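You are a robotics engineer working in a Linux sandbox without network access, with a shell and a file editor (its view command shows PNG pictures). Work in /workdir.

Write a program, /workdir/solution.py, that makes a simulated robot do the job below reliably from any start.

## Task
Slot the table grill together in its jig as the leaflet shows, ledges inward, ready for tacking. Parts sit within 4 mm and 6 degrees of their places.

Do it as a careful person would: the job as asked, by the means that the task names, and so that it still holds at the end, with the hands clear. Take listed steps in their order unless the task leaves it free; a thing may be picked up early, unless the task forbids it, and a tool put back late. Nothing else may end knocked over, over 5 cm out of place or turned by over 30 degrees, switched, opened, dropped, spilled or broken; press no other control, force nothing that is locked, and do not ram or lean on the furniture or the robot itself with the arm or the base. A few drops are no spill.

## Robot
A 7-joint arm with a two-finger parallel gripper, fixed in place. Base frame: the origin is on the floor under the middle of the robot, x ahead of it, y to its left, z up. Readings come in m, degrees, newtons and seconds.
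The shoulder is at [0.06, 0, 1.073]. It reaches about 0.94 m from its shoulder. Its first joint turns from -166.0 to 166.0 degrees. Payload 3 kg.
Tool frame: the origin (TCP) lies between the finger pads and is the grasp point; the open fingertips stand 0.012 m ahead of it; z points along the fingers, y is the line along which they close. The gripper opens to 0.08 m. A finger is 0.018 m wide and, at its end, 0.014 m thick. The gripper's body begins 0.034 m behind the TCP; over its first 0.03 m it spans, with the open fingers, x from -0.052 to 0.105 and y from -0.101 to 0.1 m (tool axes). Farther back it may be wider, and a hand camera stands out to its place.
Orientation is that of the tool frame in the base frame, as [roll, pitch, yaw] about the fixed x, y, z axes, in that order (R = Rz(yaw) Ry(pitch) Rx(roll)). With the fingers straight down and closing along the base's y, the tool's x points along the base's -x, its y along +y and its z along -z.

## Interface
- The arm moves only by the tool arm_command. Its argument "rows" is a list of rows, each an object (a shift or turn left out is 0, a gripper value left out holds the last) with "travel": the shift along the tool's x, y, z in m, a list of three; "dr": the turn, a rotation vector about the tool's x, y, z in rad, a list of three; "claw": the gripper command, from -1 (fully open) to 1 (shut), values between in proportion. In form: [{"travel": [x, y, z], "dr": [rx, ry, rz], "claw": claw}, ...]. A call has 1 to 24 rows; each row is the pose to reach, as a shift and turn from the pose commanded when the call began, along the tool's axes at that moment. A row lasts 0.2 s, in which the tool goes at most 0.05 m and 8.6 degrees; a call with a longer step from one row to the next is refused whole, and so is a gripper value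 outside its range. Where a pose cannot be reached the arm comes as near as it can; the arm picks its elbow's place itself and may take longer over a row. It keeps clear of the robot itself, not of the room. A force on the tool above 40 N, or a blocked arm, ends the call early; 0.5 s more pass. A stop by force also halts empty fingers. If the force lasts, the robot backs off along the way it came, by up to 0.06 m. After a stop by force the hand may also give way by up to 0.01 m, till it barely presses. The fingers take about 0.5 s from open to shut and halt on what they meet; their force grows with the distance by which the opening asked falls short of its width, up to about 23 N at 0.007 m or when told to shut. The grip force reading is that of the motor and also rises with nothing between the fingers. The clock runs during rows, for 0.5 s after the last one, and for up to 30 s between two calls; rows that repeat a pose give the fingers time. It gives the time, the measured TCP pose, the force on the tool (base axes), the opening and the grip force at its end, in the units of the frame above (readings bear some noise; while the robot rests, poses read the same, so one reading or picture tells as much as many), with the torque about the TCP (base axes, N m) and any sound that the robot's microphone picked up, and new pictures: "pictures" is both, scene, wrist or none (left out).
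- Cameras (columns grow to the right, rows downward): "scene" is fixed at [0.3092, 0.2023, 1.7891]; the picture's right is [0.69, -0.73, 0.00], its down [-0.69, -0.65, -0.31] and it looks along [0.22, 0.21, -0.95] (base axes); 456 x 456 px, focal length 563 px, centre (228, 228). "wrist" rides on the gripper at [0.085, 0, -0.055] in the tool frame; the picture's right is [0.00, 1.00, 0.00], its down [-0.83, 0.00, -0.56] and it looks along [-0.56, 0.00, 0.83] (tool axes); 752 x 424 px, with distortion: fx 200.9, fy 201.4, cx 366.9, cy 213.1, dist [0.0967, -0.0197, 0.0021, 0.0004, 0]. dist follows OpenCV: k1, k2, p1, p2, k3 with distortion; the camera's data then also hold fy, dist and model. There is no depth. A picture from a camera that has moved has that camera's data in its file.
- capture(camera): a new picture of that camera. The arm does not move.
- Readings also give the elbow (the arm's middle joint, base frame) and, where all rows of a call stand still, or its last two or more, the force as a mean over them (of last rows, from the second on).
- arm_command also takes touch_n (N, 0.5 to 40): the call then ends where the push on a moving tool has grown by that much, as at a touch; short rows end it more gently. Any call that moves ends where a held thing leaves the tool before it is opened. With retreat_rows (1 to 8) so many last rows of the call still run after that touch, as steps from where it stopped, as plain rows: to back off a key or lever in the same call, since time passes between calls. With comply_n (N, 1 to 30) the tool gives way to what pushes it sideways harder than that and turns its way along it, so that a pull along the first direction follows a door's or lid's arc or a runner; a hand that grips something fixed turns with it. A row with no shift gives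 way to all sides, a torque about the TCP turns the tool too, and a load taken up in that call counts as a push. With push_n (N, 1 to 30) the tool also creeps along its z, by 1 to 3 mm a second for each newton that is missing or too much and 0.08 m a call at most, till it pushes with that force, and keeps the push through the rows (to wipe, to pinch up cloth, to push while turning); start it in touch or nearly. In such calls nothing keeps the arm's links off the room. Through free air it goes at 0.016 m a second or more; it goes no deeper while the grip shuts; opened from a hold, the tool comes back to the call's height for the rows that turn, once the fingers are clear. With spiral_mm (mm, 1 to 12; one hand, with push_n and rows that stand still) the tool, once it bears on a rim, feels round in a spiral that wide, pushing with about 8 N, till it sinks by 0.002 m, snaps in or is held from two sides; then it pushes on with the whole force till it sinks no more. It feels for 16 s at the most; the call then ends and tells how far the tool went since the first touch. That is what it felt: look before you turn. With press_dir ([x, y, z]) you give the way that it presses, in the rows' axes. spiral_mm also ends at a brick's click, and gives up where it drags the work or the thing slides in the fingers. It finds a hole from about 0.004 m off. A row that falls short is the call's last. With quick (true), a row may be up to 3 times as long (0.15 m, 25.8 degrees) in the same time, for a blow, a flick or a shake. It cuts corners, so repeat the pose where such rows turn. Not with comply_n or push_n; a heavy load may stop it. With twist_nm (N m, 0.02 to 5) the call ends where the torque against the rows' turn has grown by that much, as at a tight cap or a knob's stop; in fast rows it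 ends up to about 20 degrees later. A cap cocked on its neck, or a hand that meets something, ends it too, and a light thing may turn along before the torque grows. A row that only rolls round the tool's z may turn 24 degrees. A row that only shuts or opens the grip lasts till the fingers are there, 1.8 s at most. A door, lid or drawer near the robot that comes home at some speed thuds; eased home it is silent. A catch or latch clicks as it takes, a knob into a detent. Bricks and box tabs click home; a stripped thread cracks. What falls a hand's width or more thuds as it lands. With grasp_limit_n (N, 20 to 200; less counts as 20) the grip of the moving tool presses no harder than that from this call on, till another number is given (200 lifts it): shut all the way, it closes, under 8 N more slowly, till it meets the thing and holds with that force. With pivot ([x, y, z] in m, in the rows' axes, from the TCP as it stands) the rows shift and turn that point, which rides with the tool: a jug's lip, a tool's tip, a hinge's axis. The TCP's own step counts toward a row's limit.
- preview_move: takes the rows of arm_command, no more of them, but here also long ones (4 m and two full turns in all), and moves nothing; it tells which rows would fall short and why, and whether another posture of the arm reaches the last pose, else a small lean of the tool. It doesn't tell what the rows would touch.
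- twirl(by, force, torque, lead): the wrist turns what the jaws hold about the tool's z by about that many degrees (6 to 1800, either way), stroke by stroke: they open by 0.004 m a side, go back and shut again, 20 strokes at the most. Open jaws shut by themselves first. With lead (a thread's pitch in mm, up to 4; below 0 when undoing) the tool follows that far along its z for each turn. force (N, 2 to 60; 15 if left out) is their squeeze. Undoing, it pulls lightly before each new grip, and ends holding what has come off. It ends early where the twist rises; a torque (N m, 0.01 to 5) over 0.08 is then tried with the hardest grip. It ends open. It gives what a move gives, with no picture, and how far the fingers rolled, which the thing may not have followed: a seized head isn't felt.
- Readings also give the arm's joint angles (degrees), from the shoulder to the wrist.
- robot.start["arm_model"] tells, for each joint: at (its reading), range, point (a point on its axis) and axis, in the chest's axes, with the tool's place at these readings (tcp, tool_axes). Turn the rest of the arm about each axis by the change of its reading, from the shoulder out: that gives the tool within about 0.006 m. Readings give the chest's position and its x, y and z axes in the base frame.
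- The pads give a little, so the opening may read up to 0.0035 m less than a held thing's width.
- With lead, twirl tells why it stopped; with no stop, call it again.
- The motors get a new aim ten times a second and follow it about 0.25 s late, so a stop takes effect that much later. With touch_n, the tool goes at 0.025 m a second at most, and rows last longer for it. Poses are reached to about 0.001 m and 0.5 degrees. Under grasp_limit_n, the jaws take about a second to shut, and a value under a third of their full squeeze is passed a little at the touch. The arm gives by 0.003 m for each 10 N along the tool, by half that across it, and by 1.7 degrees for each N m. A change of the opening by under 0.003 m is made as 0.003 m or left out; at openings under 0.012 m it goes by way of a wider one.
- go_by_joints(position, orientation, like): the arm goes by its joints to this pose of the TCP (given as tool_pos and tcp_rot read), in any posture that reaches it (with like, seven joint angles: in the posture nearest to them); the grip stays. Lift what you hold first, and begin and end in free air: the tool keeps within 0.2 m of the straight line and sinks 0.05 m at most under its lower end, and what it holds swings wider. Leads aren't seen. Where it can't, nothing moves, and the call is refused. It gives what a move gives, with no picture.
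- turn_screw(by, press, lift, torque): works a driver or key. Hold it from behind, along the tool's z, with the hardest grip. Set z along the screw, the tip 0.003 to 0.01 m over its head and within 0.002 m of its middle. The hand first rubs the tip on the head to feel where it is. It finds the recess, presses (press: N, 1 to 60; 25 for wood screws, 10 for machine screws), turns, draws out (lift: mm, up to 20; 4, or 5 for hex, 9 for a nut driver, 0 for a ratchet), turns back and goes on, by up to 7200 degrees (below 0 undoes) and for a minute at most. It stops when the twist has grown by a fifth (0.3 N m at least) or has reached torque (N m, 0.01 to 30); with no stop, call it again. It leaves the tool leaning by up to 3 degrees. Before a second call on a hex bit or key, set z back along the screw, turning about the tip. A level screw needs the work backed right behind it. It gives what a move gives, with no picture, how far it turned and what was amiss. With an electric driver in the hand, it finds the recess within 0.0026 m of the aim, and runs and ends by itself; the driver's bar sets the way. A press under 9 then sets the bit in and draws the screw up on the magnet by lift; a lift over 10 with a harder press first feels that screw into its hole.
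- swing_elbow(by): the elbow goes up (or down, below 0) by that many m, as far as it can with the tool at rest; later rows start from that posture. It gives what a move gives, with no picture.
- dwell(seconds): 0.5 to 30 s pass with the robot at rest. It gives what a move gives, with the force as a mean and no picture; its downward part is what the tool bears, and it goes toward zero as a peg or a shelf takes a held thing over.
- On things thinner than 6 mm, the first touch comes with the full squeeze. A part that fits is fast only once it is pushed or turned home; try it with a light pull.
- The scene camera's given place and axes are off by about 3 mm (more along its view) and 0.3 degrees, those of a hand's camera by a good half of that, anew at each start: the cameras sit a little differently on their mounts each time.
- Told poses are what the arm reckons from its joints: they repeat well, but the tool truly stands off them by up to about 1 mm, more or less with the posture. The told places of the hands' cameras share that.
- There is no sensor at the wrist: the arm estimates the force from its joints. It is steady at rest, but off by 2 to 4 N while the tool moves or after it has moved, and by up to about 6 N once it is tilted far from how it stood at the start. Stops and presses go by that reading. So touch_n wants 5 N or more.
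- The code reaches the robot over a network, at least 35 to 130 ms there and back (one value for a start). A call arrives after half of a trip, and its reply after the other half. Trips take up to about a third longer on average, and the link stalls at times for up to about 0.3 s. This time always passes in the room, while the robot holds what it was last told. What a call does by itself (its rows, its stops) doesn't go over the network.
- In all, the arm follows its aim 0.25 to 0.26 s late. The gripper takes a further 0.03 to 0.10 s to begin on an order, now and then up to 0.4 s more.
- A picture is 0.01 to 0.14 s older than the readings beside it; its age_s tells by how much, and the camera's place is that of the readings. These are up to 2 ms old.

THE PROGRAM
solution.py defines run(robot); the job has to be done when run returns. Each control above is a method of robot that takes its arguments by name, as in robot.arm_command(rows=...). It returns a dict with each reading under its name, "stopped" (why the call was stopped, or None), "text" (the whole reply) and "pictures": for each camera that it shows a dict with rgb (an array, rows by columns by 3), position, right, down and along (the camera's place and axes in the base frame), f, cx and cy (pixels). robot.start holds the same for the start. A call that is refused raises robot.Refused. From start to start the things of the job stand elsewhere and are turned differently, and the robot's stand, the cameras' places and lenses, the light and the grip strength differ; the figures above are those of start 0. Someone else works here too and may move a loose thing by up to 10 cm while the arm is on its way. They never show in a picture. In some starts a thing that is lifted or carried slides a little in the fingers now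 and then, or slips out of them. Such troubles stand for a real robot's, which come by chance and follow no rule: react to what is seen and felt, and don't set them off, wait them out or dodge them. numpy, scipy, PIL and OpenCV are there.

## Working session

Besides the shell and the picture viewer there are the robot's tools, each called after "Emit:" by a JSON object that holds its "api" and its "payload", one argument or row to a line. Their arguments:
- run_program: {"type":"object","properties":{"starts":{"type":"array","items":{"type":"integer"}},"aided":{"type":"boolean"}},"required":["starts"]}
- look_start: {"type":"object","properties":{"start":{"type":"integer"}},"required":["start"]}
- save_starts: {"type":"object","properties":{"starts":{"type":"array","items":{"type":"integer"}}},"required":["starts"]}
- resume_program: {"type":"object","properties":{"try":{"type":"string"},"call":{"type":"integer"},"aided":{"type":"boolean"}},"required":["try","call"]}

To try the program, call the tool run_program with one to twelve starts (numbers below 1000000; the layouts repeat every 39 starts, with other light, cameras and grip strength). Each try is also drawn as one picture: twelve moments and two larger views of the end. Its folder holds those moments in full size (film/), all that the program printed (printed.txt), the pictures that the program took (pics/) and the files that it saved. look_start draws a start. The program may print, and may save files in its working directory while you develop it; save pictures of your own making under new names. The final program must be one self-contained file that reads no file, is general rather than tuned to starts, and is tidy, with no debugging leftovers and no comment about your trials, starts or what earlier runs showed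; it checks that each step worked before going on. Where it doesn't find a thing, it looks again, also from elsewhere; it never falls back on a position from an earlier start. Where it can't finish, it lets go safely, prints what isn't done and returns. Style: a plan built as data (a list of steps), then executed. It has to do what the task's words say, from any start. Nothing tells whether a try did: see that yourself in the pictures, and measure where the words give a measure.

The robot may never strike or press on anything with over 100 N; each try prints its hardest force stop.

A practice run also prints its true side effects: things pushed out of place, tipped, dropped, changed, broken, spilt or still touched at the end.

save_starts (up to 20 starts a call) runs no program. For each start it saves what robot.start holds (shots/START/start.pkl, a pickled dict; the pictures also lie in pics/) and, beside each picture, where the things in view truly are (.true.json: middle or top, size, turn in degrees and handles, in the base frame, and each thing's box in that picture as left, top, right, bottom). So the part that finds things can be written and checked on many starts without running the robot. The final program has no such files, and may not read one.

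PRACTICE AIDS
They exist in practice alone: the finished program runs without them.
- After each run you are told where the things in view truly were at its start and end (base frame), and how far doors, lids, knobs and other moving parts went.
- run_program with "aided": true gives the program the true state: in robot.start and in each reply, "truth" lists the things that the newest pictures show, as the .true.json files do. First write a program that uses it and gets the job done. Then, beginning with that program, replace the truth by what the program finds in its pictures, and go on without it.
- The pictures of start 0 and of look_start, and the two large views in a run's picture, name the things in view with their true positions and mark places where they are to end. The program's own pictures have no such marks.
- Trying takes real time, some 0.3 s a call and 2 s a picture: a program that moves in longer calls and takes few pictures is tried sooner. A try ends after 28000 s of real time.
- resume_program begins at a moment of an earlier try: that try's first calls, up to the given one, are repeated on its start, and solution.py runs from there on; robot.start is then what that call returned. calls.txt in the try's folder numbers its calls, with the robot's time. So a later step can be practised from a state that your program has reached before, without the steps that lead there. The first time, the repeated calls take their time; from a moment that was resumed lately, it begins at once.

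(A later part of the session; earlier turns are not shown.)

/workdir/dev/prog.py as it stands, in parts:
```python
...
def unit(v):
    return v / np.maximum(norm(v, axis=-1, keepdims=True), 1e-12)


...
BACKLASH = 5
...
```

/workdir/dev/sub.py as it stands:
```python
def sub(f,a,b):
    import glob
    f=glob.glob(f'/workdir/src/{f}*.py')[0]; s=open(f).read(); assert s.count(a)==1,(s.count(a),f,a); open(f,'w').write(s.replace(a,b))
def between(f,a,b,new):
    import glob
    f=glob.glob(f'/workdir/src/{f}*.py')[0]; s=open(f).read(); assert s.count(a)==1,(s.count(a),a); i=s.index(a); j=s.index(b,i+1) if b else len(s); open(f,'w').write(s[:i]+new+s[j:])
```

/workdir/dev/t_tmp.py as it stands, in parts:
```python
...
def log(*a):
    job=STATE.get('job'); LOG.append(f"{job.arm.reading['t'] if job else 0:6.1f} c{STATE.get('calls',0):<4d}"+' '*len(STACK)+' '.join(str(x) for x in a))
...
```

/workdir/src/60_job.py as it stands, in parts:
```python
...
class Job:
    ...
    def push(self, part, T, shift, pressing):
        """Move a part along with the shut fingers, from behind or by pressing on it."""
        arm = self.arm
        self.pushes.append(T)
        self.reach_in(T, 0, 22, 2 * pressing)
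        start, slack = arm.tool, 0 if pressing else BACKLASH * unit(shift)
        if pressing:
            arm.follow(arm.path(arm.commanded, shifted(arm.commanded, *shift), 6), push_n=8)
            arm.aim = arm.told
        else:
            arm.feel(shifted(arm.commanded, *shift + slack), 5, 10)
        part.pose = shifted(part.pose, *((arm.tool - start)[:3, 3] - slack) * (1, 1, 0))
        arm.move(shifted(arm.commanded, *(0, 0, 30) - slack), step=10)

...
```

Emit:
{"api": "run_program", "payload": {
  "starts": [28,38,7,0,1,2,3,14],
  "aided": true
}}

```text
start 28: the program ran to its end; ended at 1139 s after 302 calls; force stops 0; side effects: none; picture: runs/020_start28/film.png
truly, at the start (base frame, m): end plate middle [0.655, 0.099, 0.798], turned 0.0 degrees; side plate middle [0.655, 0.187, 0.778], turned 0.0 degrees; grill handle middle [0.496, -0.01, 0.752], turned 77.0 degrees; end plate middle [0.655, 0.056, 0.798], turned 0.0 degrees; side plate middle [0.655, 0.144, 0.778], turned 0.0 degrees; grill handle middle [0.524, -0.112, 0.752], turned -167.0 degrees; charcoal plate middle [0.761, -0.308, 0.754], turned -160.0 degrees; grill rod middle [0.561, -0.242, 0.745], turned -74.0 degrees; grill rod middle [0.787, -0.043, 0.745], turned 97.0 degrees; grill rod middle [0.533, -0.472, 0.745], turned 165.0 degrees; grill rod middle [0.508, -0.343, 0.759], turned -177.0 degrees; grill rod middle [0.55, -0.425, 0.76], turned 0.0 degrees
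truly, at the end (base frame, m): end plate middle [0.655, 0.099, 0.798], turned 0.0 degrees; side plate middle [0.655, 0.187, 0.778], turned 0.0 degrees; grill handle middle [0.496, -0.01, 0.752], turned 77.0 degrees; end plate middle [0.655, 0.056, 0.798], turned 0.0 degrees; side plate middle [0.655, 0.144, 0.778], turned 0.0 degrees; grill handle middle [0.524, -0.112, 0.752], turned -167.0 degrees; charcoal plate middle [0.761, -0.308, 0.754], turned -160.0 degrees; grill rod middle [0.561, -0.242, 0.745], turned -74.0 degrees; grill rod middle [0.781, 0.016, 0.745], turned 96.0 degrees; grill rod middle [0.533, -0.472, 0.745], turned 165.0 degrees; grill rod middle [0.508, -0.343, 0.759], turned -177.0 degrees; grill rod middle [0.55, -0.425, 0.76], turned 0.0 degrees; short mitred tube middle [0.511, -0.504, 0.75], turned 0.0 degrees; long mitred tube middle [0.686, -0.505, 0.75], turned 0.0 degrees; short mitred tube middle [0.535, -0.554, 0.75], turned 0.0 degrees; long mitred tube middle [0.71, -0.554, 0.75], turned 0.0 degrees
clear the jig: there is no room to grasp the rod
clear the jig: there is no room to grasp the rod
clear the jig: there is no room to grasp the rod
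clear the jig: there is no room to grasp the rod
clear the jig: there is no room to grasp the rod
clear the jig: there is no room to grasp the rod
clear the jig: there is no room to grasp the rod
clear the jig: there is no room to grasp the rod
clear the jig: there is no room to grasp the rod
Not done: clear the jig, fit the right end plate, fit the left end plate, fit the far side plate, fit the near side plate, fit the charcoal plate, fit rod 1, fit rod 2, fit rod 3, fit rod 4, fit rod 5, fit the right handle, fit the left handle
time 1138.9 cpu 943 views 145 calls 301

start 38: the program ran to its end; ended at 504 s after 186 calls; force stops 0; side effects: grill side0 is still touched; picture: runs/020_start38/film.png
truly, at the start (base frame, m): end plate middle [0.393, 0.604, 0.798], turned 45.0 degrees; side plate middle [0.331, 0.666, 0.778], turned 45.0 degrees; grill handle middle [0.283, 0.48, 0.752], turned 177.0 degrees; end plate middle [0.424, 0.573, 0.798], turned 45.0 degrees; side plate middle [0.361, 0.636, 0.778], turned 45.0 degrees; grill handle middle [0.402, 0.384, 0.752], turned -115.0 degrees; charcoal plate middle [0.748, 0.377, 0.754], turned 54.0 degrees; grill rod middle [0.509, 0.276, 0.745], turned 37.0 degrees; grill rod middle [0.554, 0.493, 0.753], turned -35.0 degrees; grill rod middle [0.633, 0.216, 0.76], turned 45.0 degrees; grill rod middle [0.651, 0.526, 0.745], turned -47.0 degrees; grill rod middle [0.722, 0.192, 0.759], turned -128.0 degrees
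truly, at the end (base frame, m): end plate middle [0.503, 0.522, 0.8], turned -135.0 degrees; side plate middle [0.346, 0.644, 0.769], turned 65.0 degrees; grill handle middle [0.283, 0.48, 0.752], turned 177.0 degrees; end plate middle [0.608, 0.418, 0.8], turned 45.0 degrees; side plate middle [0.597, 0.512, 0.82], turned 135.0 degrees; grill handle middle [0.402, 0.384, 0.752], turned -115.0 degrees; charcoal plate middle [0.759, 0.365, 0.754], turned 47.0 degrees; grill rod middle [0.509, 0.276, 0.745], turned 37.0 degrees; grill rod middle [0.605, 0.244, 0.76], turned -135.0 degrees; grill rod middle [0.633, 0.216, 0.76], turned 45.0 degrees; grill rod middle [0.587, 0.282, 0.76], turned -135.0 degrees; grill rod middle [0.722, 0.192, 0.759], turned -128.0 degrees; leaflet middle [0.688, 0.749, 0.873], turned -39.0 degrees
DROP ['SIDE', 1] (-23.9 259.3 42.5 | 28.7 -0.1 0.1)
fit the near side plate: dropped on purpose
        ~~~^^^^^^^^^^^^^
  File "solution.py", line 2052, in fit
    self.take(part, place if part.shape is shape else None)
    ~~~~~~~~~^^^^^^^^^^^^^^^^^^^^^^^^^^^^^^^^^^^^^^^^^^^^^^
  File "solution.py", line 2180, in new
    try: r=old(self,*a,**k)
           ~~~^^^^^^^^^^^^^
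  File "solution.py", line 2017, in take
    self.push(part, *plan)
    ~~~~~~~~~^^^^^^^^^^^^^
  File "solution.py", line 2180, in new
    try: r=old(self,*a,**k)
           ~~~^^^^^^^^^^^^^
  File "solution.py", line 2005, in push
    arm.move(shifted(arm.commanded, *(0, 0, 30) - slack), step=10)
                                     ~~~~~~~~~~~^~~~~~~
TypeError: unsupported operand type(s) for -: 'tuple' and 'int'

time 504.1 cpu 246 views 57 calls 185

start 7: the program ran to its end; ended at 601 s after 235 calls; force stops 0; side effects: none; picture: runs/020_start7/film.png
truly, at the start (base frame, m): end plate middle [0.322, 0.604, 0.798], turned 45.0 degrees; side plate middle [0.26, 0.666, 0.778], turned 45.0 degrees; grill handle middle [0.288, 0.427, 0.752], turned 135.0 degrees; end plate middle [0.353, 0.573, 0.798], turned 45.0 degrees; side plate middle [0.291, 0.636, 0.778], turned 45.0 degrees; grill handle middle [0.441, 0.279, 0.752], turned -170.0 degrees; charcoal plate middle [0.684, 0.349, 0.754], turned 45.0 degrees; grill rod middle [0.75, 0.229, 0.745], turned -146.0 degrees; grill rod middle [0.6, 0.153, 0.748], turned 117.0 degrees; grill rod middle [0.592, 0.436, 0.753], turned 15.0 degrees; grill rod middle [0.497, 0.473, 0.753], turned 55.0 degrees; grill rod middle [0.704, 0.11, 0.745], turned -135.0 degrees; short mitred tube middle [0.663, 0.094, 0.75], turned 45.0 degrees; leaflet middle [0.725, 0.644, 0.873], turned -52.0 degrees; long mitred tube middle [0.786, 0.218, 0.75], turned 45.0 degrees
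truly, at the end (base frame, m): end plate middle [0.434, 0.521, 0.8], turned -135.0 degrees; side plate middle [0.26, 0.666, 0.778], turned 45.0 degrees; grill handle middle [0.288, 0.427, 0.752], turned 135.0 degrees; end plate middle [0.535, 0.42, 0.8], turned 45.0 degrees; side plate middle [0.354, 0.586, 0.772], turned 135.0 degrees; grill handle middle [0.441, 0.279, 0.752], turned -170.0 degrees; charcoal plate middle [0.684, 0.349, 0.754], turned 45.0 degrees; grill rod middle [0.75, 0.229, 0.745], turned -146.0 degrees; grill rod middle [0.6, 0.153, 0.748], turned 117.0 degrees; grill rod middle [0.562, 0.216, 0.76], turned -135.0 degrees; grill rod middle [0.535, 0.245, 0.76], turned 45.0 degrees; grill rod middle [0.704, 0.11, 0.745], turned -135.0 degrees; leaflet middle [0.725, 0.644, 0.873], turned -52.0 degrees
clear the jig: the fingers missed the rod
DROP ['SIDE', 0] (12.1 152.8 127.2 | 90.0 0.0 0.0)
fit the far side plate: dropped on purpose
fit the far side plate: the fingers missed the side plate
fit the far side plate: the fingers missed the side plate
fit the far side plate: the fingers met something on their way down
fit the far side plate: the fingers missed the side plate
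fit the far side plate: the fingers missed the side plate
fit the far side plate: the fingers met something on their way down
fit the far side plate: the fingers missed the side plate
        ~~~^^^^^^^^^^^^^
  File "solution.py", line 2052, in fit
    self.take(part, place if part.shape is shape else None)
    ~~~~~~~~~^^^^^^^^^^^^^^^^^^^^^^^^^^^^^^^^^^^^^^^^^^^^^^
  File "solution.py", line 2180, in new
    try: r=old(self,*a,**k)
           ~~~^^^^^^^^^^^^^
  File "solution.py", line 2017, in take
    self.push(part, *plan)
    ~~~~~~~~~^^^^^^^^^^^^^
  File "solution.py", line 2180, in new
    try: r=old(self,*a,**k)
           ~~~^^^^^^^^^^^^^
  File "solution.py", line 2005, in push
    arm.move(shifted(arm.commanded, *(0, 0, 30) - slack), step=10)
                                     ~~~~~~~~~~~^~~~~~~
TypeError: unsupported operand type(s) for -: 'tuple' and 'int'

time 600.5 cpu 224 views 70 calls 234

start 0: the program ran to its end; ended at 959 s after 414 calls; force stops 0; side effects: none; picture: runs/020_start0/film.png
truly, at the start (base frame, m): end plate middle [0.358, 0.568, 0.798], turned 45.0 degrees; side plate middle [0.296, 0.631, 0.778], turned 45.0 degrees; grill handle middle [0.287, 0.408, 0.752], turned 55.0 degrees; end plate middle [0.388, 0.538, 0.798], turned 45.0 degrees; side plate middle [0.326, 0.6, 0.778], turned 45.0 degrees; grill handle middle [0.364, 0.333, 0.752], turned -104.0 degrees; charcoal plate middle [0.758, 0.31, 0.754], turned 8.0 degrees; grill rod middle [0.541, 0.237, 0.76], turned 45.0 degrees; grill rod middle [0.569, 0.209, 0.76], turned 45.0 degrees; grill rod middle [0.528, 0.421, 0.753], turned 153.0 degrees; grill rod middle [0.609, 0.509, 0.751], turned 177.0 degrees; grill rod middle [0.661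, 0.105, 0.745], turned -135.0 degrees; short mitred tube middle [0.698, 0.059, 0.75], turned 45.0 degrees
truly, at the end (base frame, m): end plate middle [0.468, 0.487, 0.8], turned -135.0 degrees; side plate middle [0.477, 0.392, 0.82], turned 135.0 degrees; grill handle middle [0.446, 0.509, 0.84], turned 135.0 degrees; end plate middle [0.572, 0.383, 0.8], turned 45.0 degrees; side plate middle [0.562, 0.477, 0.82], turned 135.0 degrees; grill handle middle [0.594, 0.361, 0.84], turned -45.0 degrees; charcoal plate middle [0.52, 0.436, 0.807], turned -45.0 degrees; grill rod middle [0.541, 0.416, 0.849], turned 45.0 degrees; grill rod middle [0.56, 0.396, 0.849], turned 45.0 degrees; grill rod middle [0.521, 0.435, 0.849], turned 45.0 degrees; grill rod middle [0.501, 0.455, 0.849], turned 45.0 degrees; grill rod middle [0.481, 0.475, 0.849], turned -135.0 degrees; leaflet middle [0.654, 0.739, 0.873], turned -41.0 degrees; long mitred tube middle [0.822, 0.182, 0.75], turned 45.0 degrees; short mitred tube middle [0.698, 0.059, 0.75], turned 45.0 degrees
DROP ['END', 1] (-19.5 203.4 42.3 | -0.1 0.2 -0.1)
fit the left end plate: dropped on purpose
fit the left end plate: the part slipped out of the fingers
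fit rod 1: the part slipped out of the fingers
The grill is slotted together.
time 958.7 cpu 336 views 127 calls 413

start 1: the program ran to its end; ended at 1778 s after 772 calls; force stops 2, the hardest at 40 N; side effects: none; picture: runs/020_start1/film.png
truly, at the start (base frame, m): end plate middle [0.322, 0.604, 0.798], turned 45.0 degrees; side plate middle [0.26, 0.666, 0.778], turned 45.0 degrees; grill handle middle [0.221, 0.453, 0.752], turned 67.0 degrees; end plate middle [0.353, 0.573, 0.798], turned 45.0 degrees; side plate middle [0.291, 0.636, 0.778], turned 45.0 degrees; grill handle middle [0.424, 0.295, 0.752], turned -111.0 degrees; charcoal plate middle [0.719, 0.332, 0.754], turned 27.0 degrees; grill rod middle [0.441, 0.44, 0.753], turned -60.0 degrees; grill rod middle [0.575, 0.531, 0.751], turned -16.0 degrees; grill rod middle [0.483, 0.48, 0.753], turned 127.0 degrees; grill rod middle [0.59, 0.187, 0.76], turned 45.0 degrees; grill rod middle [0.636, 0.139, 0.745], turned -127.0 degrees; short mitred tube middle [0.663, 0.094, 0.75], turned 45.0 degrees
truly, at the end (base frame, m): end plate middle [0.536, 0.419, 0.8], turned 45.0 degrees; side plate middle [0.26, 0.666, 0.778], turned 45.0 degrees; grill handle middle [0.221, 0.453, 0.752], turned 67.0 degrees; end plate middle [0.358, 0.34, 0.746], turned -159.0 degrees; side plate middle [0.291, 0.636, 0.778], turned 45.0 degrees; grill handle middle [0.457, 0.292, 0.752], turned -138.0 degrees; charcoal plate middle [0.719, 0.332, 0.754], turned 27.0 degrees; grill rod middle [0.535, 0.244, 0.76], turned -135.0 degrees; grill rod middle [0.506, 0.271, 0.76], turned -135.0 degrees; grill rod middle [0.563, 0.216, 0.76], turned 45.0 degrees; grill rod middle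 [0.59, 0.187, 0.76], turned 45.0 degrees; grill rod middle [0.636, 0.139, 0.745], turned -127.0 degrees
truly, parts that move: top tool cabinet drawer slides from 0 (shut) to 375 (open) mm: 0 at the start, 0 to 0 on the way, 0 at the end; second tool cabinet drawer slides from 0 (shut) to 375 (open) mm: 0 at the start, 0 to 0 on the way, 0 at the end; third tool cabinet drawer slides from 0 (shut) to 375 (open) mm: 0 at the start, 0 to 0 on the way, 0 at the end
clear the jig: the rod is not where it was
clear the jig: the part slipped out of the fingers
clear the jig: the part slipped out of the fingers
DROP ['END', 0] (-5.0 -20.4 52.2 | 0.0 0.0 -0.0)
fit the right end plate: dropped on purpose
fit the right end plate: the fingers missed the end plate
fit the right end plate: the end plate is not where it was
fit the right end plate: the end plate would not go down
empty the hand: the end plate would not go down
empty the hand: the arm does not reach that far
fit the left end plate: no end plate was found
fit the left end plate: the fingers missed the end plate
fit the left end plate: the end plate is not where it was
fit the left end plate: the fingers missed the end plate
fit the left end plate: the end plate is not where it was
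fit the left end plate: the fingers missed the end plate
fit the left end plate: the end plate is not where it was
fit the left end plate: the end plate is not where it was
fit the left end plate: the arm was stopped (stopped in row 5: the force on the tool passed its limit at 40 N (the readings are from after the stop); the commanded pose is now the measured one)
fit the left end plate: the arm was stopped (stopped in row 6: the force on the tool passed its limit at 40 N (the readings are from after the stop); the commanded pose is now the measured one)
fit the left end plate: there is no place to look from
fit the left end plate: there is no place to look from
fit the left end plate: there is no place to look from
fit the left end plate: there is no place to look from
Not done: fit the left end plate, fit the far side plate, fit the near side plate, fit the charcoal plate, fit rod 1, fit rod 2, fit rod 3, fit rod 4, fit rod 5, fit the right handle, fit the left handle
time 1778.2 cpu 831 views 231 calls 771

start 2: the program ran to its end; ended at 444 s after 182 calls; force stops 0; side effects: grill side0 is still touched; picture: runs/020_start2/film.png
truly, at the start (base frame, m): end plate middle [0.555, 0.099, 0.798], turned 0.0 degrees; side plate middle [0.555, 0.187, 0.778], turned 0.0 degrees; grill handle middle [0.385, -0.01, 0.752], turned 134.0 degrees; end plate middle [0.555, 0.056, 0.798], turned 0.0 degrees; side plate middle [0.555, 0.144, 0.778], turned 0.0 degrees; grill handle middle [0.402, -0.123, 0.752], turned 100.0 degrees; charcoal plate middle [0.606, -0.389, 0.754], turned -89.0 degrees; grill rod middle [0.519, -0.074, 0.753], turned -110.0 degrees; grill rod middle [0.45, -0.305, 0.76], turned 0.0 degrees; grill rod middle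 [0.45, -0.345, 0.76], turned 0.0 degrees; grill rod middle [0.444, -0.384, 0.76], turned 0.0 degrees; grill rod middle [0.713, -0.295, 0.745], turned -75.0 degrees
truly, at the end (base frame, m): end plate middle [0.575, -0.036, 0.8], turned -180.0 degrees; side plate middle [0.615, 0.143, 0.771], turned 31.0 degrees; end plate middle [0.575, -0.184, 0.8], turned 0.0 degrees; side plate middle [0.636, -0.11, 0.82], turned 90.0 degrees; grill handle middle [0.392, -0.11, 0.752], turned -180.0 degrees; charcoal plate middle [0.606, -0.389, 0.754], turned -89.0 degrees; grill rod middle [0.449, -0.266, 0.76], turned 180.0 degrees; grill rod middle [0.45, -0.305, 0.76], turned 0.0 degrees; grill rod middle [0.45, -0.345, 0.76], turned 0.0 degrees; grill rod middle [0.444, -0.384, 0.76], turned 0.0 degrees; grill rod middle [0.713, -0.295, 0.745], turned -75.0 degrees
DROP ['SIDE', 1] (-26.8 250.8 42.3 | 35.2 0.1 0.1)
fit the near side plate: dropped on purpose
        ~~~^^^^^^^^^^^^^
  File "solution.py", line 2052, in fit
    self.take(part, place if part.shape is shape else None)
    ~~~~~~~~~^^^^^^^^^^^^^^^^^^^^^^^^^^^^^^^^^^^^^^^^^^^^^^
  File "solution.py", line 2180, in new
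    try: r=old(self,*a,**k)
           ~~~^^^^^^^^^^^^^
  File "solution.py", line 2017, in take
    self.push(part, *plan)
    ~~~~~~~~~^^^^^^^^^^^^^
  File "solution.py", line 2180, in new
    try: r=old(self,*a,**k)
           ~~~^^^^^^^^^^^^^
  File "solution.py", line 2005, in push
    arm.move(shifted(arm.commanded, *(0, 0, 30) - slack), step=10)
                                     ~~~~~~~~~~~^~~~~~~
TypeError: unsupported operand type(s) for -: 'tuple' and 'int'

time 444.0 cpu 202 views 56 calls 181

start 3: the program ran to its end; ended at 2090 s after 870 calls; force stops 0; side effects: none; picture: runs/020_start3/film.png
truly, at the start (base frame, m): end plate middle [0.555, 0.099, 0.798], turned 0.0 degrees; side plate middle [0.555, 0.187, 0.778], turned 0.0 degrees; grill handle middle [0.412, 0.056, 0.752], turned 150.0 degrees; end plate middle [0.555, 0.056, 0.798], turned 0.0 degrees; side plate middle [0.555, 0.144, 0.778], turned 0.0 degrees; grill handle middle [0.4, -0.19, 0.752], turned -138.0 degrees; charcoal plate middle [0.662, -0.357, 0.754], turned 88.0 degrees; grill rod middle [0.402, -0.386, 0.76], turned -180.0 degrees; grill rod middle [0.547, -0.193, 0.753], turned -140.0 degrees; grill rod middle [0.45, -0.345, 0.76], turned 0.0 degrees; grill rod middle [0.491, -0.471, 0.745], turned -61.0 degrees; grill rod middle [0.574, -0.388, 0.745], turned -91.0 degrees; short mitred tube middle [0.435, -0.502, 0.75], turned 0.0 degrees; short mitred tube middle [0.435, -0.554, 0.75], turned 0.0 degrees; locating peg middle [0.405, -0.615, 0.772], turned -90.0 degrees; locating peg middle [0.453, -0.615, 0.772], turned -90.0 degrees
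truly, at the end (base frame, m): end plate middle [0.575, -0.036, 0.8], turned -180.0 degrees; side plate middle [0.515, -0.11, 0.82], turned 90.0 degrees; grill handle middle [0.412, 0.056, 0.752], turned 150.0 degrees; end plate middle [0.575, -0.184, 0.8], turned 0.0 degrees; side plate middle [0.635, -0.11, 0.82], turned 90.0 degrees; grill handle middle [0.4, -0.19, 0.752], turned -138.0 degrees; charcoal plate middle [0.575, -0.109, 0.807], turned 90.0 degrees; grill rod middle [0.576, -0.139, 0.849], turned -180.0 degrees; grill rod middle [0.573, -0.115, 0.853], turned 175.0 degrees; grill rod middle [0.576, -0.082, 0.849], turned 0.0 degrees; grill rod middle [0.588, -0.11, 0.832], turned 180.0 degrees; grill rod middle [0.576, -0.167, 0.849], turned -180.0 degrees; short mitred tube middle [0.435, -0.502, 0.75], turned 0.0 degrees; long mitred tube middle [0.61, -0.502, 0.75], turned 0.0 degrees; short mitred tube middle [0.435, -0.554, 0.75], turned 0.0 degrees; long mitred tube middle [0.61, -0.554, 0.75], turned 0.0 degrees
DROP ['END', 1] (-13.3 162.2 59.0 | -149.3 0.0 -0.1)
fit the left end plate: dropped on purpose
fit the left end plate: the fingers missed the end plate
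fit the left end plate: the end plate is not where it was
fit rod 1: the part slipped out of the fingers
fit rod 3: the rod is not where it was
fit rod 3: the part slipped out of the fingers
fit rod 5: no rod was found
fit rod 3: no rod was found
fit rod 3: no rod was found
fit rod 3: no rod was found
fit rod 3: no rod was found
fit rod 3: no rod was found
fit rod 3: no rod was found
fit rod 3: no rod was found
fit rod 3: no rod was found
fit rod 3: no rod was found
fit rod 3: no rod was found
Not done: fit rod 3, fit rod 5, fit the right handle, fit the left handle
time 2090.5 cpu 957 views 351 calls 869

start 14: the program ran to its end; ended at 908 s after 403 calls; force stops 1, the hardest at 40 N; side effects: none; picture: runs/020_start14/film.png
truly, at the start (base frame, m): end plate middle [0.505, 0.049, 0.798], turned 0.0 degrees; side plate middle [0.505, 0.137, 0.778], turned 0.0 degrees; grill handle middle [0.369, -0.06, 0.752], turned 107.0 degrees; end plate middle [0.505, 0.006, 0.798], turned 0.0 degrees; side plate middle [0.505, 0.094, 0.778], turned 0.0 degrees; grill handle middle [0.357, -0.253, 0.752], turned -20.0 degrees; charcoal plate middle [0.612, -0.392, 0.754], turned -68.0 degrees; grill rod middle [0.492, -0.188, 0.753], turned 0.0 degrees; grill rod middle [0.57, -0.126, 0.753], turned -22.0 degrees; grill rod middle [0.4, -0.395, 0.76], turned 0.0 degrees; grill rod middle [0.4, -0.435, 0.76], turned 0.0 degrees; grill rod middle [0.466, -0.512, 0.745], turned -6.0 degrees; leaflet middle [0.845, -0.257, 0.873], turned -92.0 degrees
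truly, at the end (base frame, m): end plate middle [0.525, -0.086, 0.8], turned -180.0 degrees; side plate middle [0.465, -0.16, 0.82], turned 90.0 degrees; grill handle middle [0.525, -0.055, 0.84], turned 90.0 degrees; end plate middle [0.526, -0.234, 0.8], turned 0.0 degrees; side plate middle [0.585, -0.16, 0.82], turned 90.0 degrees; grill handle middle [0.525, -0.265, 0.84], turned -90.0 degrees; charcoal plate middle [0.525, -0.16, 0.807], turned -90.0 degrees; grill rod middle [0.526, -0.217, 0.849], turned 0.0 degrees; grill rod middle [0.525, -0.189, 0.849], turned -180.0 degrees; grill rod middle [0.526, -0.161, 0.849], turned 0.0 degrees; grill rod middle [0.525, -0.132, 0.849], turned 0.0 degrees; grill rod middle [0.526, -0.104, 0.849], turned 0.0 degrees; leaflet middle [0.845, -0.257, 0.873], turned -92.0 degrees; long mitred tube middle [0.56, -0.552, 0.75], turned 0.0 degrees; short mitred tube middle [0.385, -0.552, 0.75], turned 0.0 degrees
clear the jig: the rod is not where it was
fit the left end plate: the part slipped out of the fingers
DROP ['SIDE', 1] (-19.8 285.2 42.4 | 9.1 0.1 0.1)
fit the near side plate: dropped on purpose
The grill is slotted together.
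time 908.0 cpu 323 views 123 calls 402
```

```bash
cd /workdir; cd dev; python - <<'E'
from sub import *
sub('60',"start, slack = arm.tool, 0 if pressing else BACKLASH * unit(shift)","start, slack = arm.tool, BACKLASH * unit(shift) * (not pressing)")
E
cat > S.sh <<'E'
#!/bin/bash
# S.sh run pattern lines: short log
awk "/$2/&&!f{f=1} f" /workdir/runs/$1/log.txt | grep -v '  \. \|feel_to\|line_up\| -> True  $\|> None  cpu\| release$\| hover \| check \| locate [A-Z]\| take \| lower \| look [0-9]\|^          \| elbow \|take_stock\|check_grill\| survey$\|plan_push [A-Z]\|^ *[0-9.]* c[0-9]* *\(fit\|take\|put\|locate\|clear_jig\) !!\|OK $' | sed 's/<bound.*//; s/stopped in row/r/' | cut -c1-200 | head -${3:-40}
E
chmod +x S.sh; ./S.sh 020_start28 clear_jig 14; echo; ./S.sh 020_start38 clear_jig 12; ./S.sh 020_start38 DROP 12; echo;  ./S.sh 020_start7 DROP 50
```

```text
  70.7 c36  clear_jig
 180.0 c64  clear_jig
 218.5 c68    plan_push -> [(117.6 -27.8 16.3 | -173.9 20.0 180.0), [-6.3 59.7  0. ], False]  cpu 37
 218.5 c68    push ROD(111.8 66.7 6.8 | 96.1 1.3 0.0)s1.00 (117.6 -27.8 16.3 | -173.9 20.0 180.0) [-6.3 59.7  0. ] False
 338.0 c102 clear_jig
 447.5 c130 clear_jig
 558.8 c159 clear_jig
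 668.1 c187 clear_jig
 777.8 c215 clear_jig
 888.0 c243 clear_jig
 997.7 c271 clear_jig
1108.2 c300 withdraw

  75.0 c37  clear_jig
 111.4 c41    pick ROD(15.1 16.9 12.7 | 99.5 0.3 0.0)s1.00 G(0.0 0.0 9.5 | 0.0 0.0 0.0) o22 w9.2 a0 c2.8
 121.6 c45   lay_aside
 121.6 c45    put ROD(-125.3 -195.5 20.4 | -0.0 0.0 -0.1)s0.00 8
 129.4 c48      read_grip -> None ROD(-0.4 0.0 8.5 | -180.0 -0.0 -180.0)s0.00 true-seen [-0.3 -0.1 -1.1] tilt 1 
 132.7 c50          STOP r 8: touch tool(-125.4 -195.2 28.1 | -0.2 -0.0 0.0) F [0.6, -1.1, 0.9] gap 9.1 []
 148.8 c57    plan_push -> [(107.3 67.6 15.5 | 178.2 10.0 180.0), [ -1.9 -60.    0. ], False]  cpu 18
 148.8 c57    push ROD(106.4 -27.0 6.7 | 88.2 1.2 -0.0)s1.00 (107.3 67.6 15.5 | 178.2 10.0 180.0) [ -1.9 -60.    0. ] False
 194.5 c67    pick ROD(108.6 -85.2 5.5 | 90.3 0.3 0.0)s1.00 G(-43.8 0.6 11.6 | 0.0 20.0 -3.0) o22 w9.2 a0 c7.5
 211.7 c69        STOP r 9: touch tool(107.1 -128.1 16.5 | 90.4 20.3 -3.0) F [-1.2, -0.1, -0.3] gap 22.0 []
 212.9 c70   lay_aside
 212.9 c70    put ROD(-125.3 -155.5 20.3 | -0.0 0.0 -0.1)s0.00 8
 384.2 c145    DROP ['SIDE', 1] (-23.9 259.3 42.5 | 28.7 -0.1 0.1)
 440.1 c178   strays SIDE [-26.3 250.7] [SIDE(-25.8 265.1 30.4 | -160.0 0.0 -90.0)s0.72, SIDE(-25.7 265.1 30.4 | 20.0 -0.0 90.0)s0.72, SIDE(-3.5 204.0 30.4 | -160.0 0.0 90.0)s0.33]
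 440.1 c178   strays CHARCOAL [  70.2 -202.2] [CHARCOAL(69.2 -218.7 5.9 | 2.0 0.0 179.6)s0.80, CHARCOAL(69.2 -218.7 5.9 | 2.0 0.0 179.6)s0.80, CHARCOAL(68.8 -218.7 1.0 | 2.1 -0.4 -0.5)s0.63]
 440.1 c178 fit SIDE(-60.0 0.0 48.0 | 90.0 0.0 0.0)s0.00
 477.6 c182   plan_push -> [(-7.5 212.3 44.1 | -70.0 0.0 180.0), [-17.1  47.    0. ], True]  cpu 10
 477.6 c182   push SIDE(-25.6 265.3 30.3 | -160.0 -0.0 -90.0)s0.72 (-7.5 212.3 44.1 | -70.0 0.0 180.0) [-17.1  47.    0. ] True
 501.2 c184       STOP r 7: touch tool(-7.0 212.7 44.1 | 110.0 -0.1 0.4) F [0.3, -0.5, -0.5] gap 0.0 []
 504.1 c185   push !! TypeError unsupported operand type(s) for -: 'tuple' and 'int'

 299.9 c122    DROP ['SIDE', 0] (12.1 152.8 127.2 | 90.0 0.0 0.0)
 355.8 c154   strays SIDE [ 14.7 143.5] [SIDE(18.0 153.0 59.2 | 86.1 35.3 -90.0)s0.74, SIDE(-46.8 157.6 59.3 | -94.0 -35.2 -90.0)s0.37, SIDE(149.6 227.1 170.0 | 86.8 2.0 122.6)s0.26]
 355.8 c154 fit SIDE(60.0 0.0 48.0 | 90.0 0.0 0.0)s0.00
 393.2 c158   pick SIDE(17.6 152.8 59.7 | 86.0 35.1 -90.2)s0.74 G(-37.2 -2.8 47.1 | 0.0 -15.0 57.0) o42 w3 a57 c10.2
 409.8 c162   pick !! Trouble the fingers missed the side plate
 409.8 c162 fit SIDE(60.0 0.0 48.0 | 90.0 0.0 0.0)s0.00
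 418.3 c167   pick SIDE(18.9 155.9 58.3 | 86.2 34.4 -90.6)s0.74 G(-9.2 -2.8 47.1 | 0.0 -15.0 57.0) o42 w3 a57 c10.2
 433.1 c172   pick !! Trouble the fingers missed the side plate
 433.1 c172 fit SIDE(60.0 0.0 48.0 | 90.0 0.0 0.0)s0.00
 441.3 c177   pick SIDE(19.1 156.2 58.6 | 86.3 34.4 -90.8)s0.74 G(18.8 -2.8 47.1 | 0.0 -15.0 57.0) o42 w3 a57 c10.2
 453.3 c180       STOP r 12: touch tool(-30.0 174.3 56.7 | 104.3 33.3 -23.7) F [-1.3, -1.7, 1.2] gap 41.8 []
 453.3 c180   pick !! Trouble the fingers met something on their way down
 453.3 c180 fit SIDE(60.0 0.0 48.0 | 90.0 0.0 0.0)s0.00
 461.4 c185   pick SIDE(19.3 156.2 58.9 | 86.3 34.5 -91.2)s0.74 G(-37.2 -2.8 47.1 | 180.0 15.0 -57.0) o42 w3 a57 c10.2
 480.4 c190   pick !! Trouble the fingers missed the side plate
 480.4 c190 fit SIDE(60.0 0.0 48.0 | 90.0 0.0 0.0)s0.00
 494.6 c197   pick SIDE(19.2 156.2 59.0 | 86.2 34.5 -91.2)s0.74 G(-6.5 -2.5 52.1 | 180.0 30.0 -50.0) o34 w3 a50 c11.0
 512.0 c202   pick !! Trouble the fingers missed the side plate
 512.0 c202 fit SIDE(60.0 0.0 48.0 | 90.0 0.0 0.0)s0.00
 526.0 c209   pick SIDE(19.2 156.6 58.8 | 86.4 34.2 -91.5)s0.74 G(21.5 -2.5 52.1 | 180.0 30.0 -50.0) o34 w3 a50 c11.0
 544.6 c212       STOP r 12: touch tool(-32.2 175.7 57.1 | -58.2 -29.8 22.2) F [-1.1, -0.7, 4.1] gap 34.4 []
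 544.6 c212   pick !! Trouble the fingers met something on their way down
 544.6 c212 fit SIDE(60.0 0.0 48.0 | 90.0 0.0 0.0)s0.00
 558.3 c219   pick SIDE(19.9 158.3 58.4 | 86.2 33.7 -94.0)s0.74 G(-38.1 -2.5 50.6 | 0.0 -15.0 50.0) o34 w3 a50 c9.3
 577.9 c225   pick !! Trouble the fingers missed the side plate
 577.9 c225 fit SIDE(60.0 0.0 48.0 | 90.0 0.0 0.0)s0.00
 586.7 c230   plan_push -> [(-22.4 148.9 78.8 | -93.5 0.0 -180.0), [ 1.8 29.9  0. ], True]  
 586.7 c230   push SIDE(19.5 158.5 60.0 | 86.5 33.6 -93.9)s0.74 (-22.4 148.9 78.8 | -93.5 0.0 -180.0) [ 1.8 29.9  0. ] True
 600.5 c234   push !! TypeError unsupported operand type(s) for -: 'tuple' and 'int'
```

```bash
cd /workdir; ls; ls dev src; wc -l src/*; cat dev/build.sh dev/drop.sh; ls runs | tail -30
```

```text
__pycache__
dev
pics
runs
shots
solution.py
src
src_v1
src_v2
start0
v
dev:
L.sh
S.sh
a_.py
b_.py
ba.py
build.sh
core.py
d.py
drop.sh
e.py
e1.py
e10.py
e2.py
e3.py
e4.py
e5.py
e6.py
e7.py
e8.py
e9.py
geo.py
lay.py
lib0.py
m1.py
m2.py
m3.py
m4.py
m5.py
prog.py
sheet.py
sub.py
t_drop.py
t_hand.py
t_log.py
t_survey.py
t_tmp.py
x.py

src:
10_geometry.py
20_views.py
30_find.py
35_volume.py
40_arm.py
50_grasps.py
60_job.py
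   285 src/10_geometry.py
   226 src/20_views.py
   352 src/30_find.py
   206 src/35_volume.py
   165 src/40_arm.py
   267 src/50_grasps.py
   645 src/60_job.py
  2146 total
#!/bin/bash
# build.sh [tail.py]: solution.py from src parts (+ optional development tail)
cd /workdir; cat src/*.py > dev/prog.py
cat dev/prog.py $1 > solution.py
python -m py_compile solution.py && wc -l solution.py
#!/bin/bash
# drop.sh "[[('END',0)],...]": build with the logging tail and deliberate drops
cd /workdir; (cat dev/t_log.py; sed "s/__DROPS__/$1/" dev/t_drop.py) > dev/t_tmp.py; dev/build.sh dev/t_tmp.py
017_start12
017_start13
017_start6
017_start7
017_start8
017_start9
018_start10
018_start11
018_start12
018_start22
018_start24
018_start28
018_start7
018_start8
019_start22
019_start24
019_start28
019_start35
019_start36
019_start37
019_start38
019_start7
020_start0
020_start1
020_start14
020_start2
020_start28
020_start3
020_start38
020_start7
```

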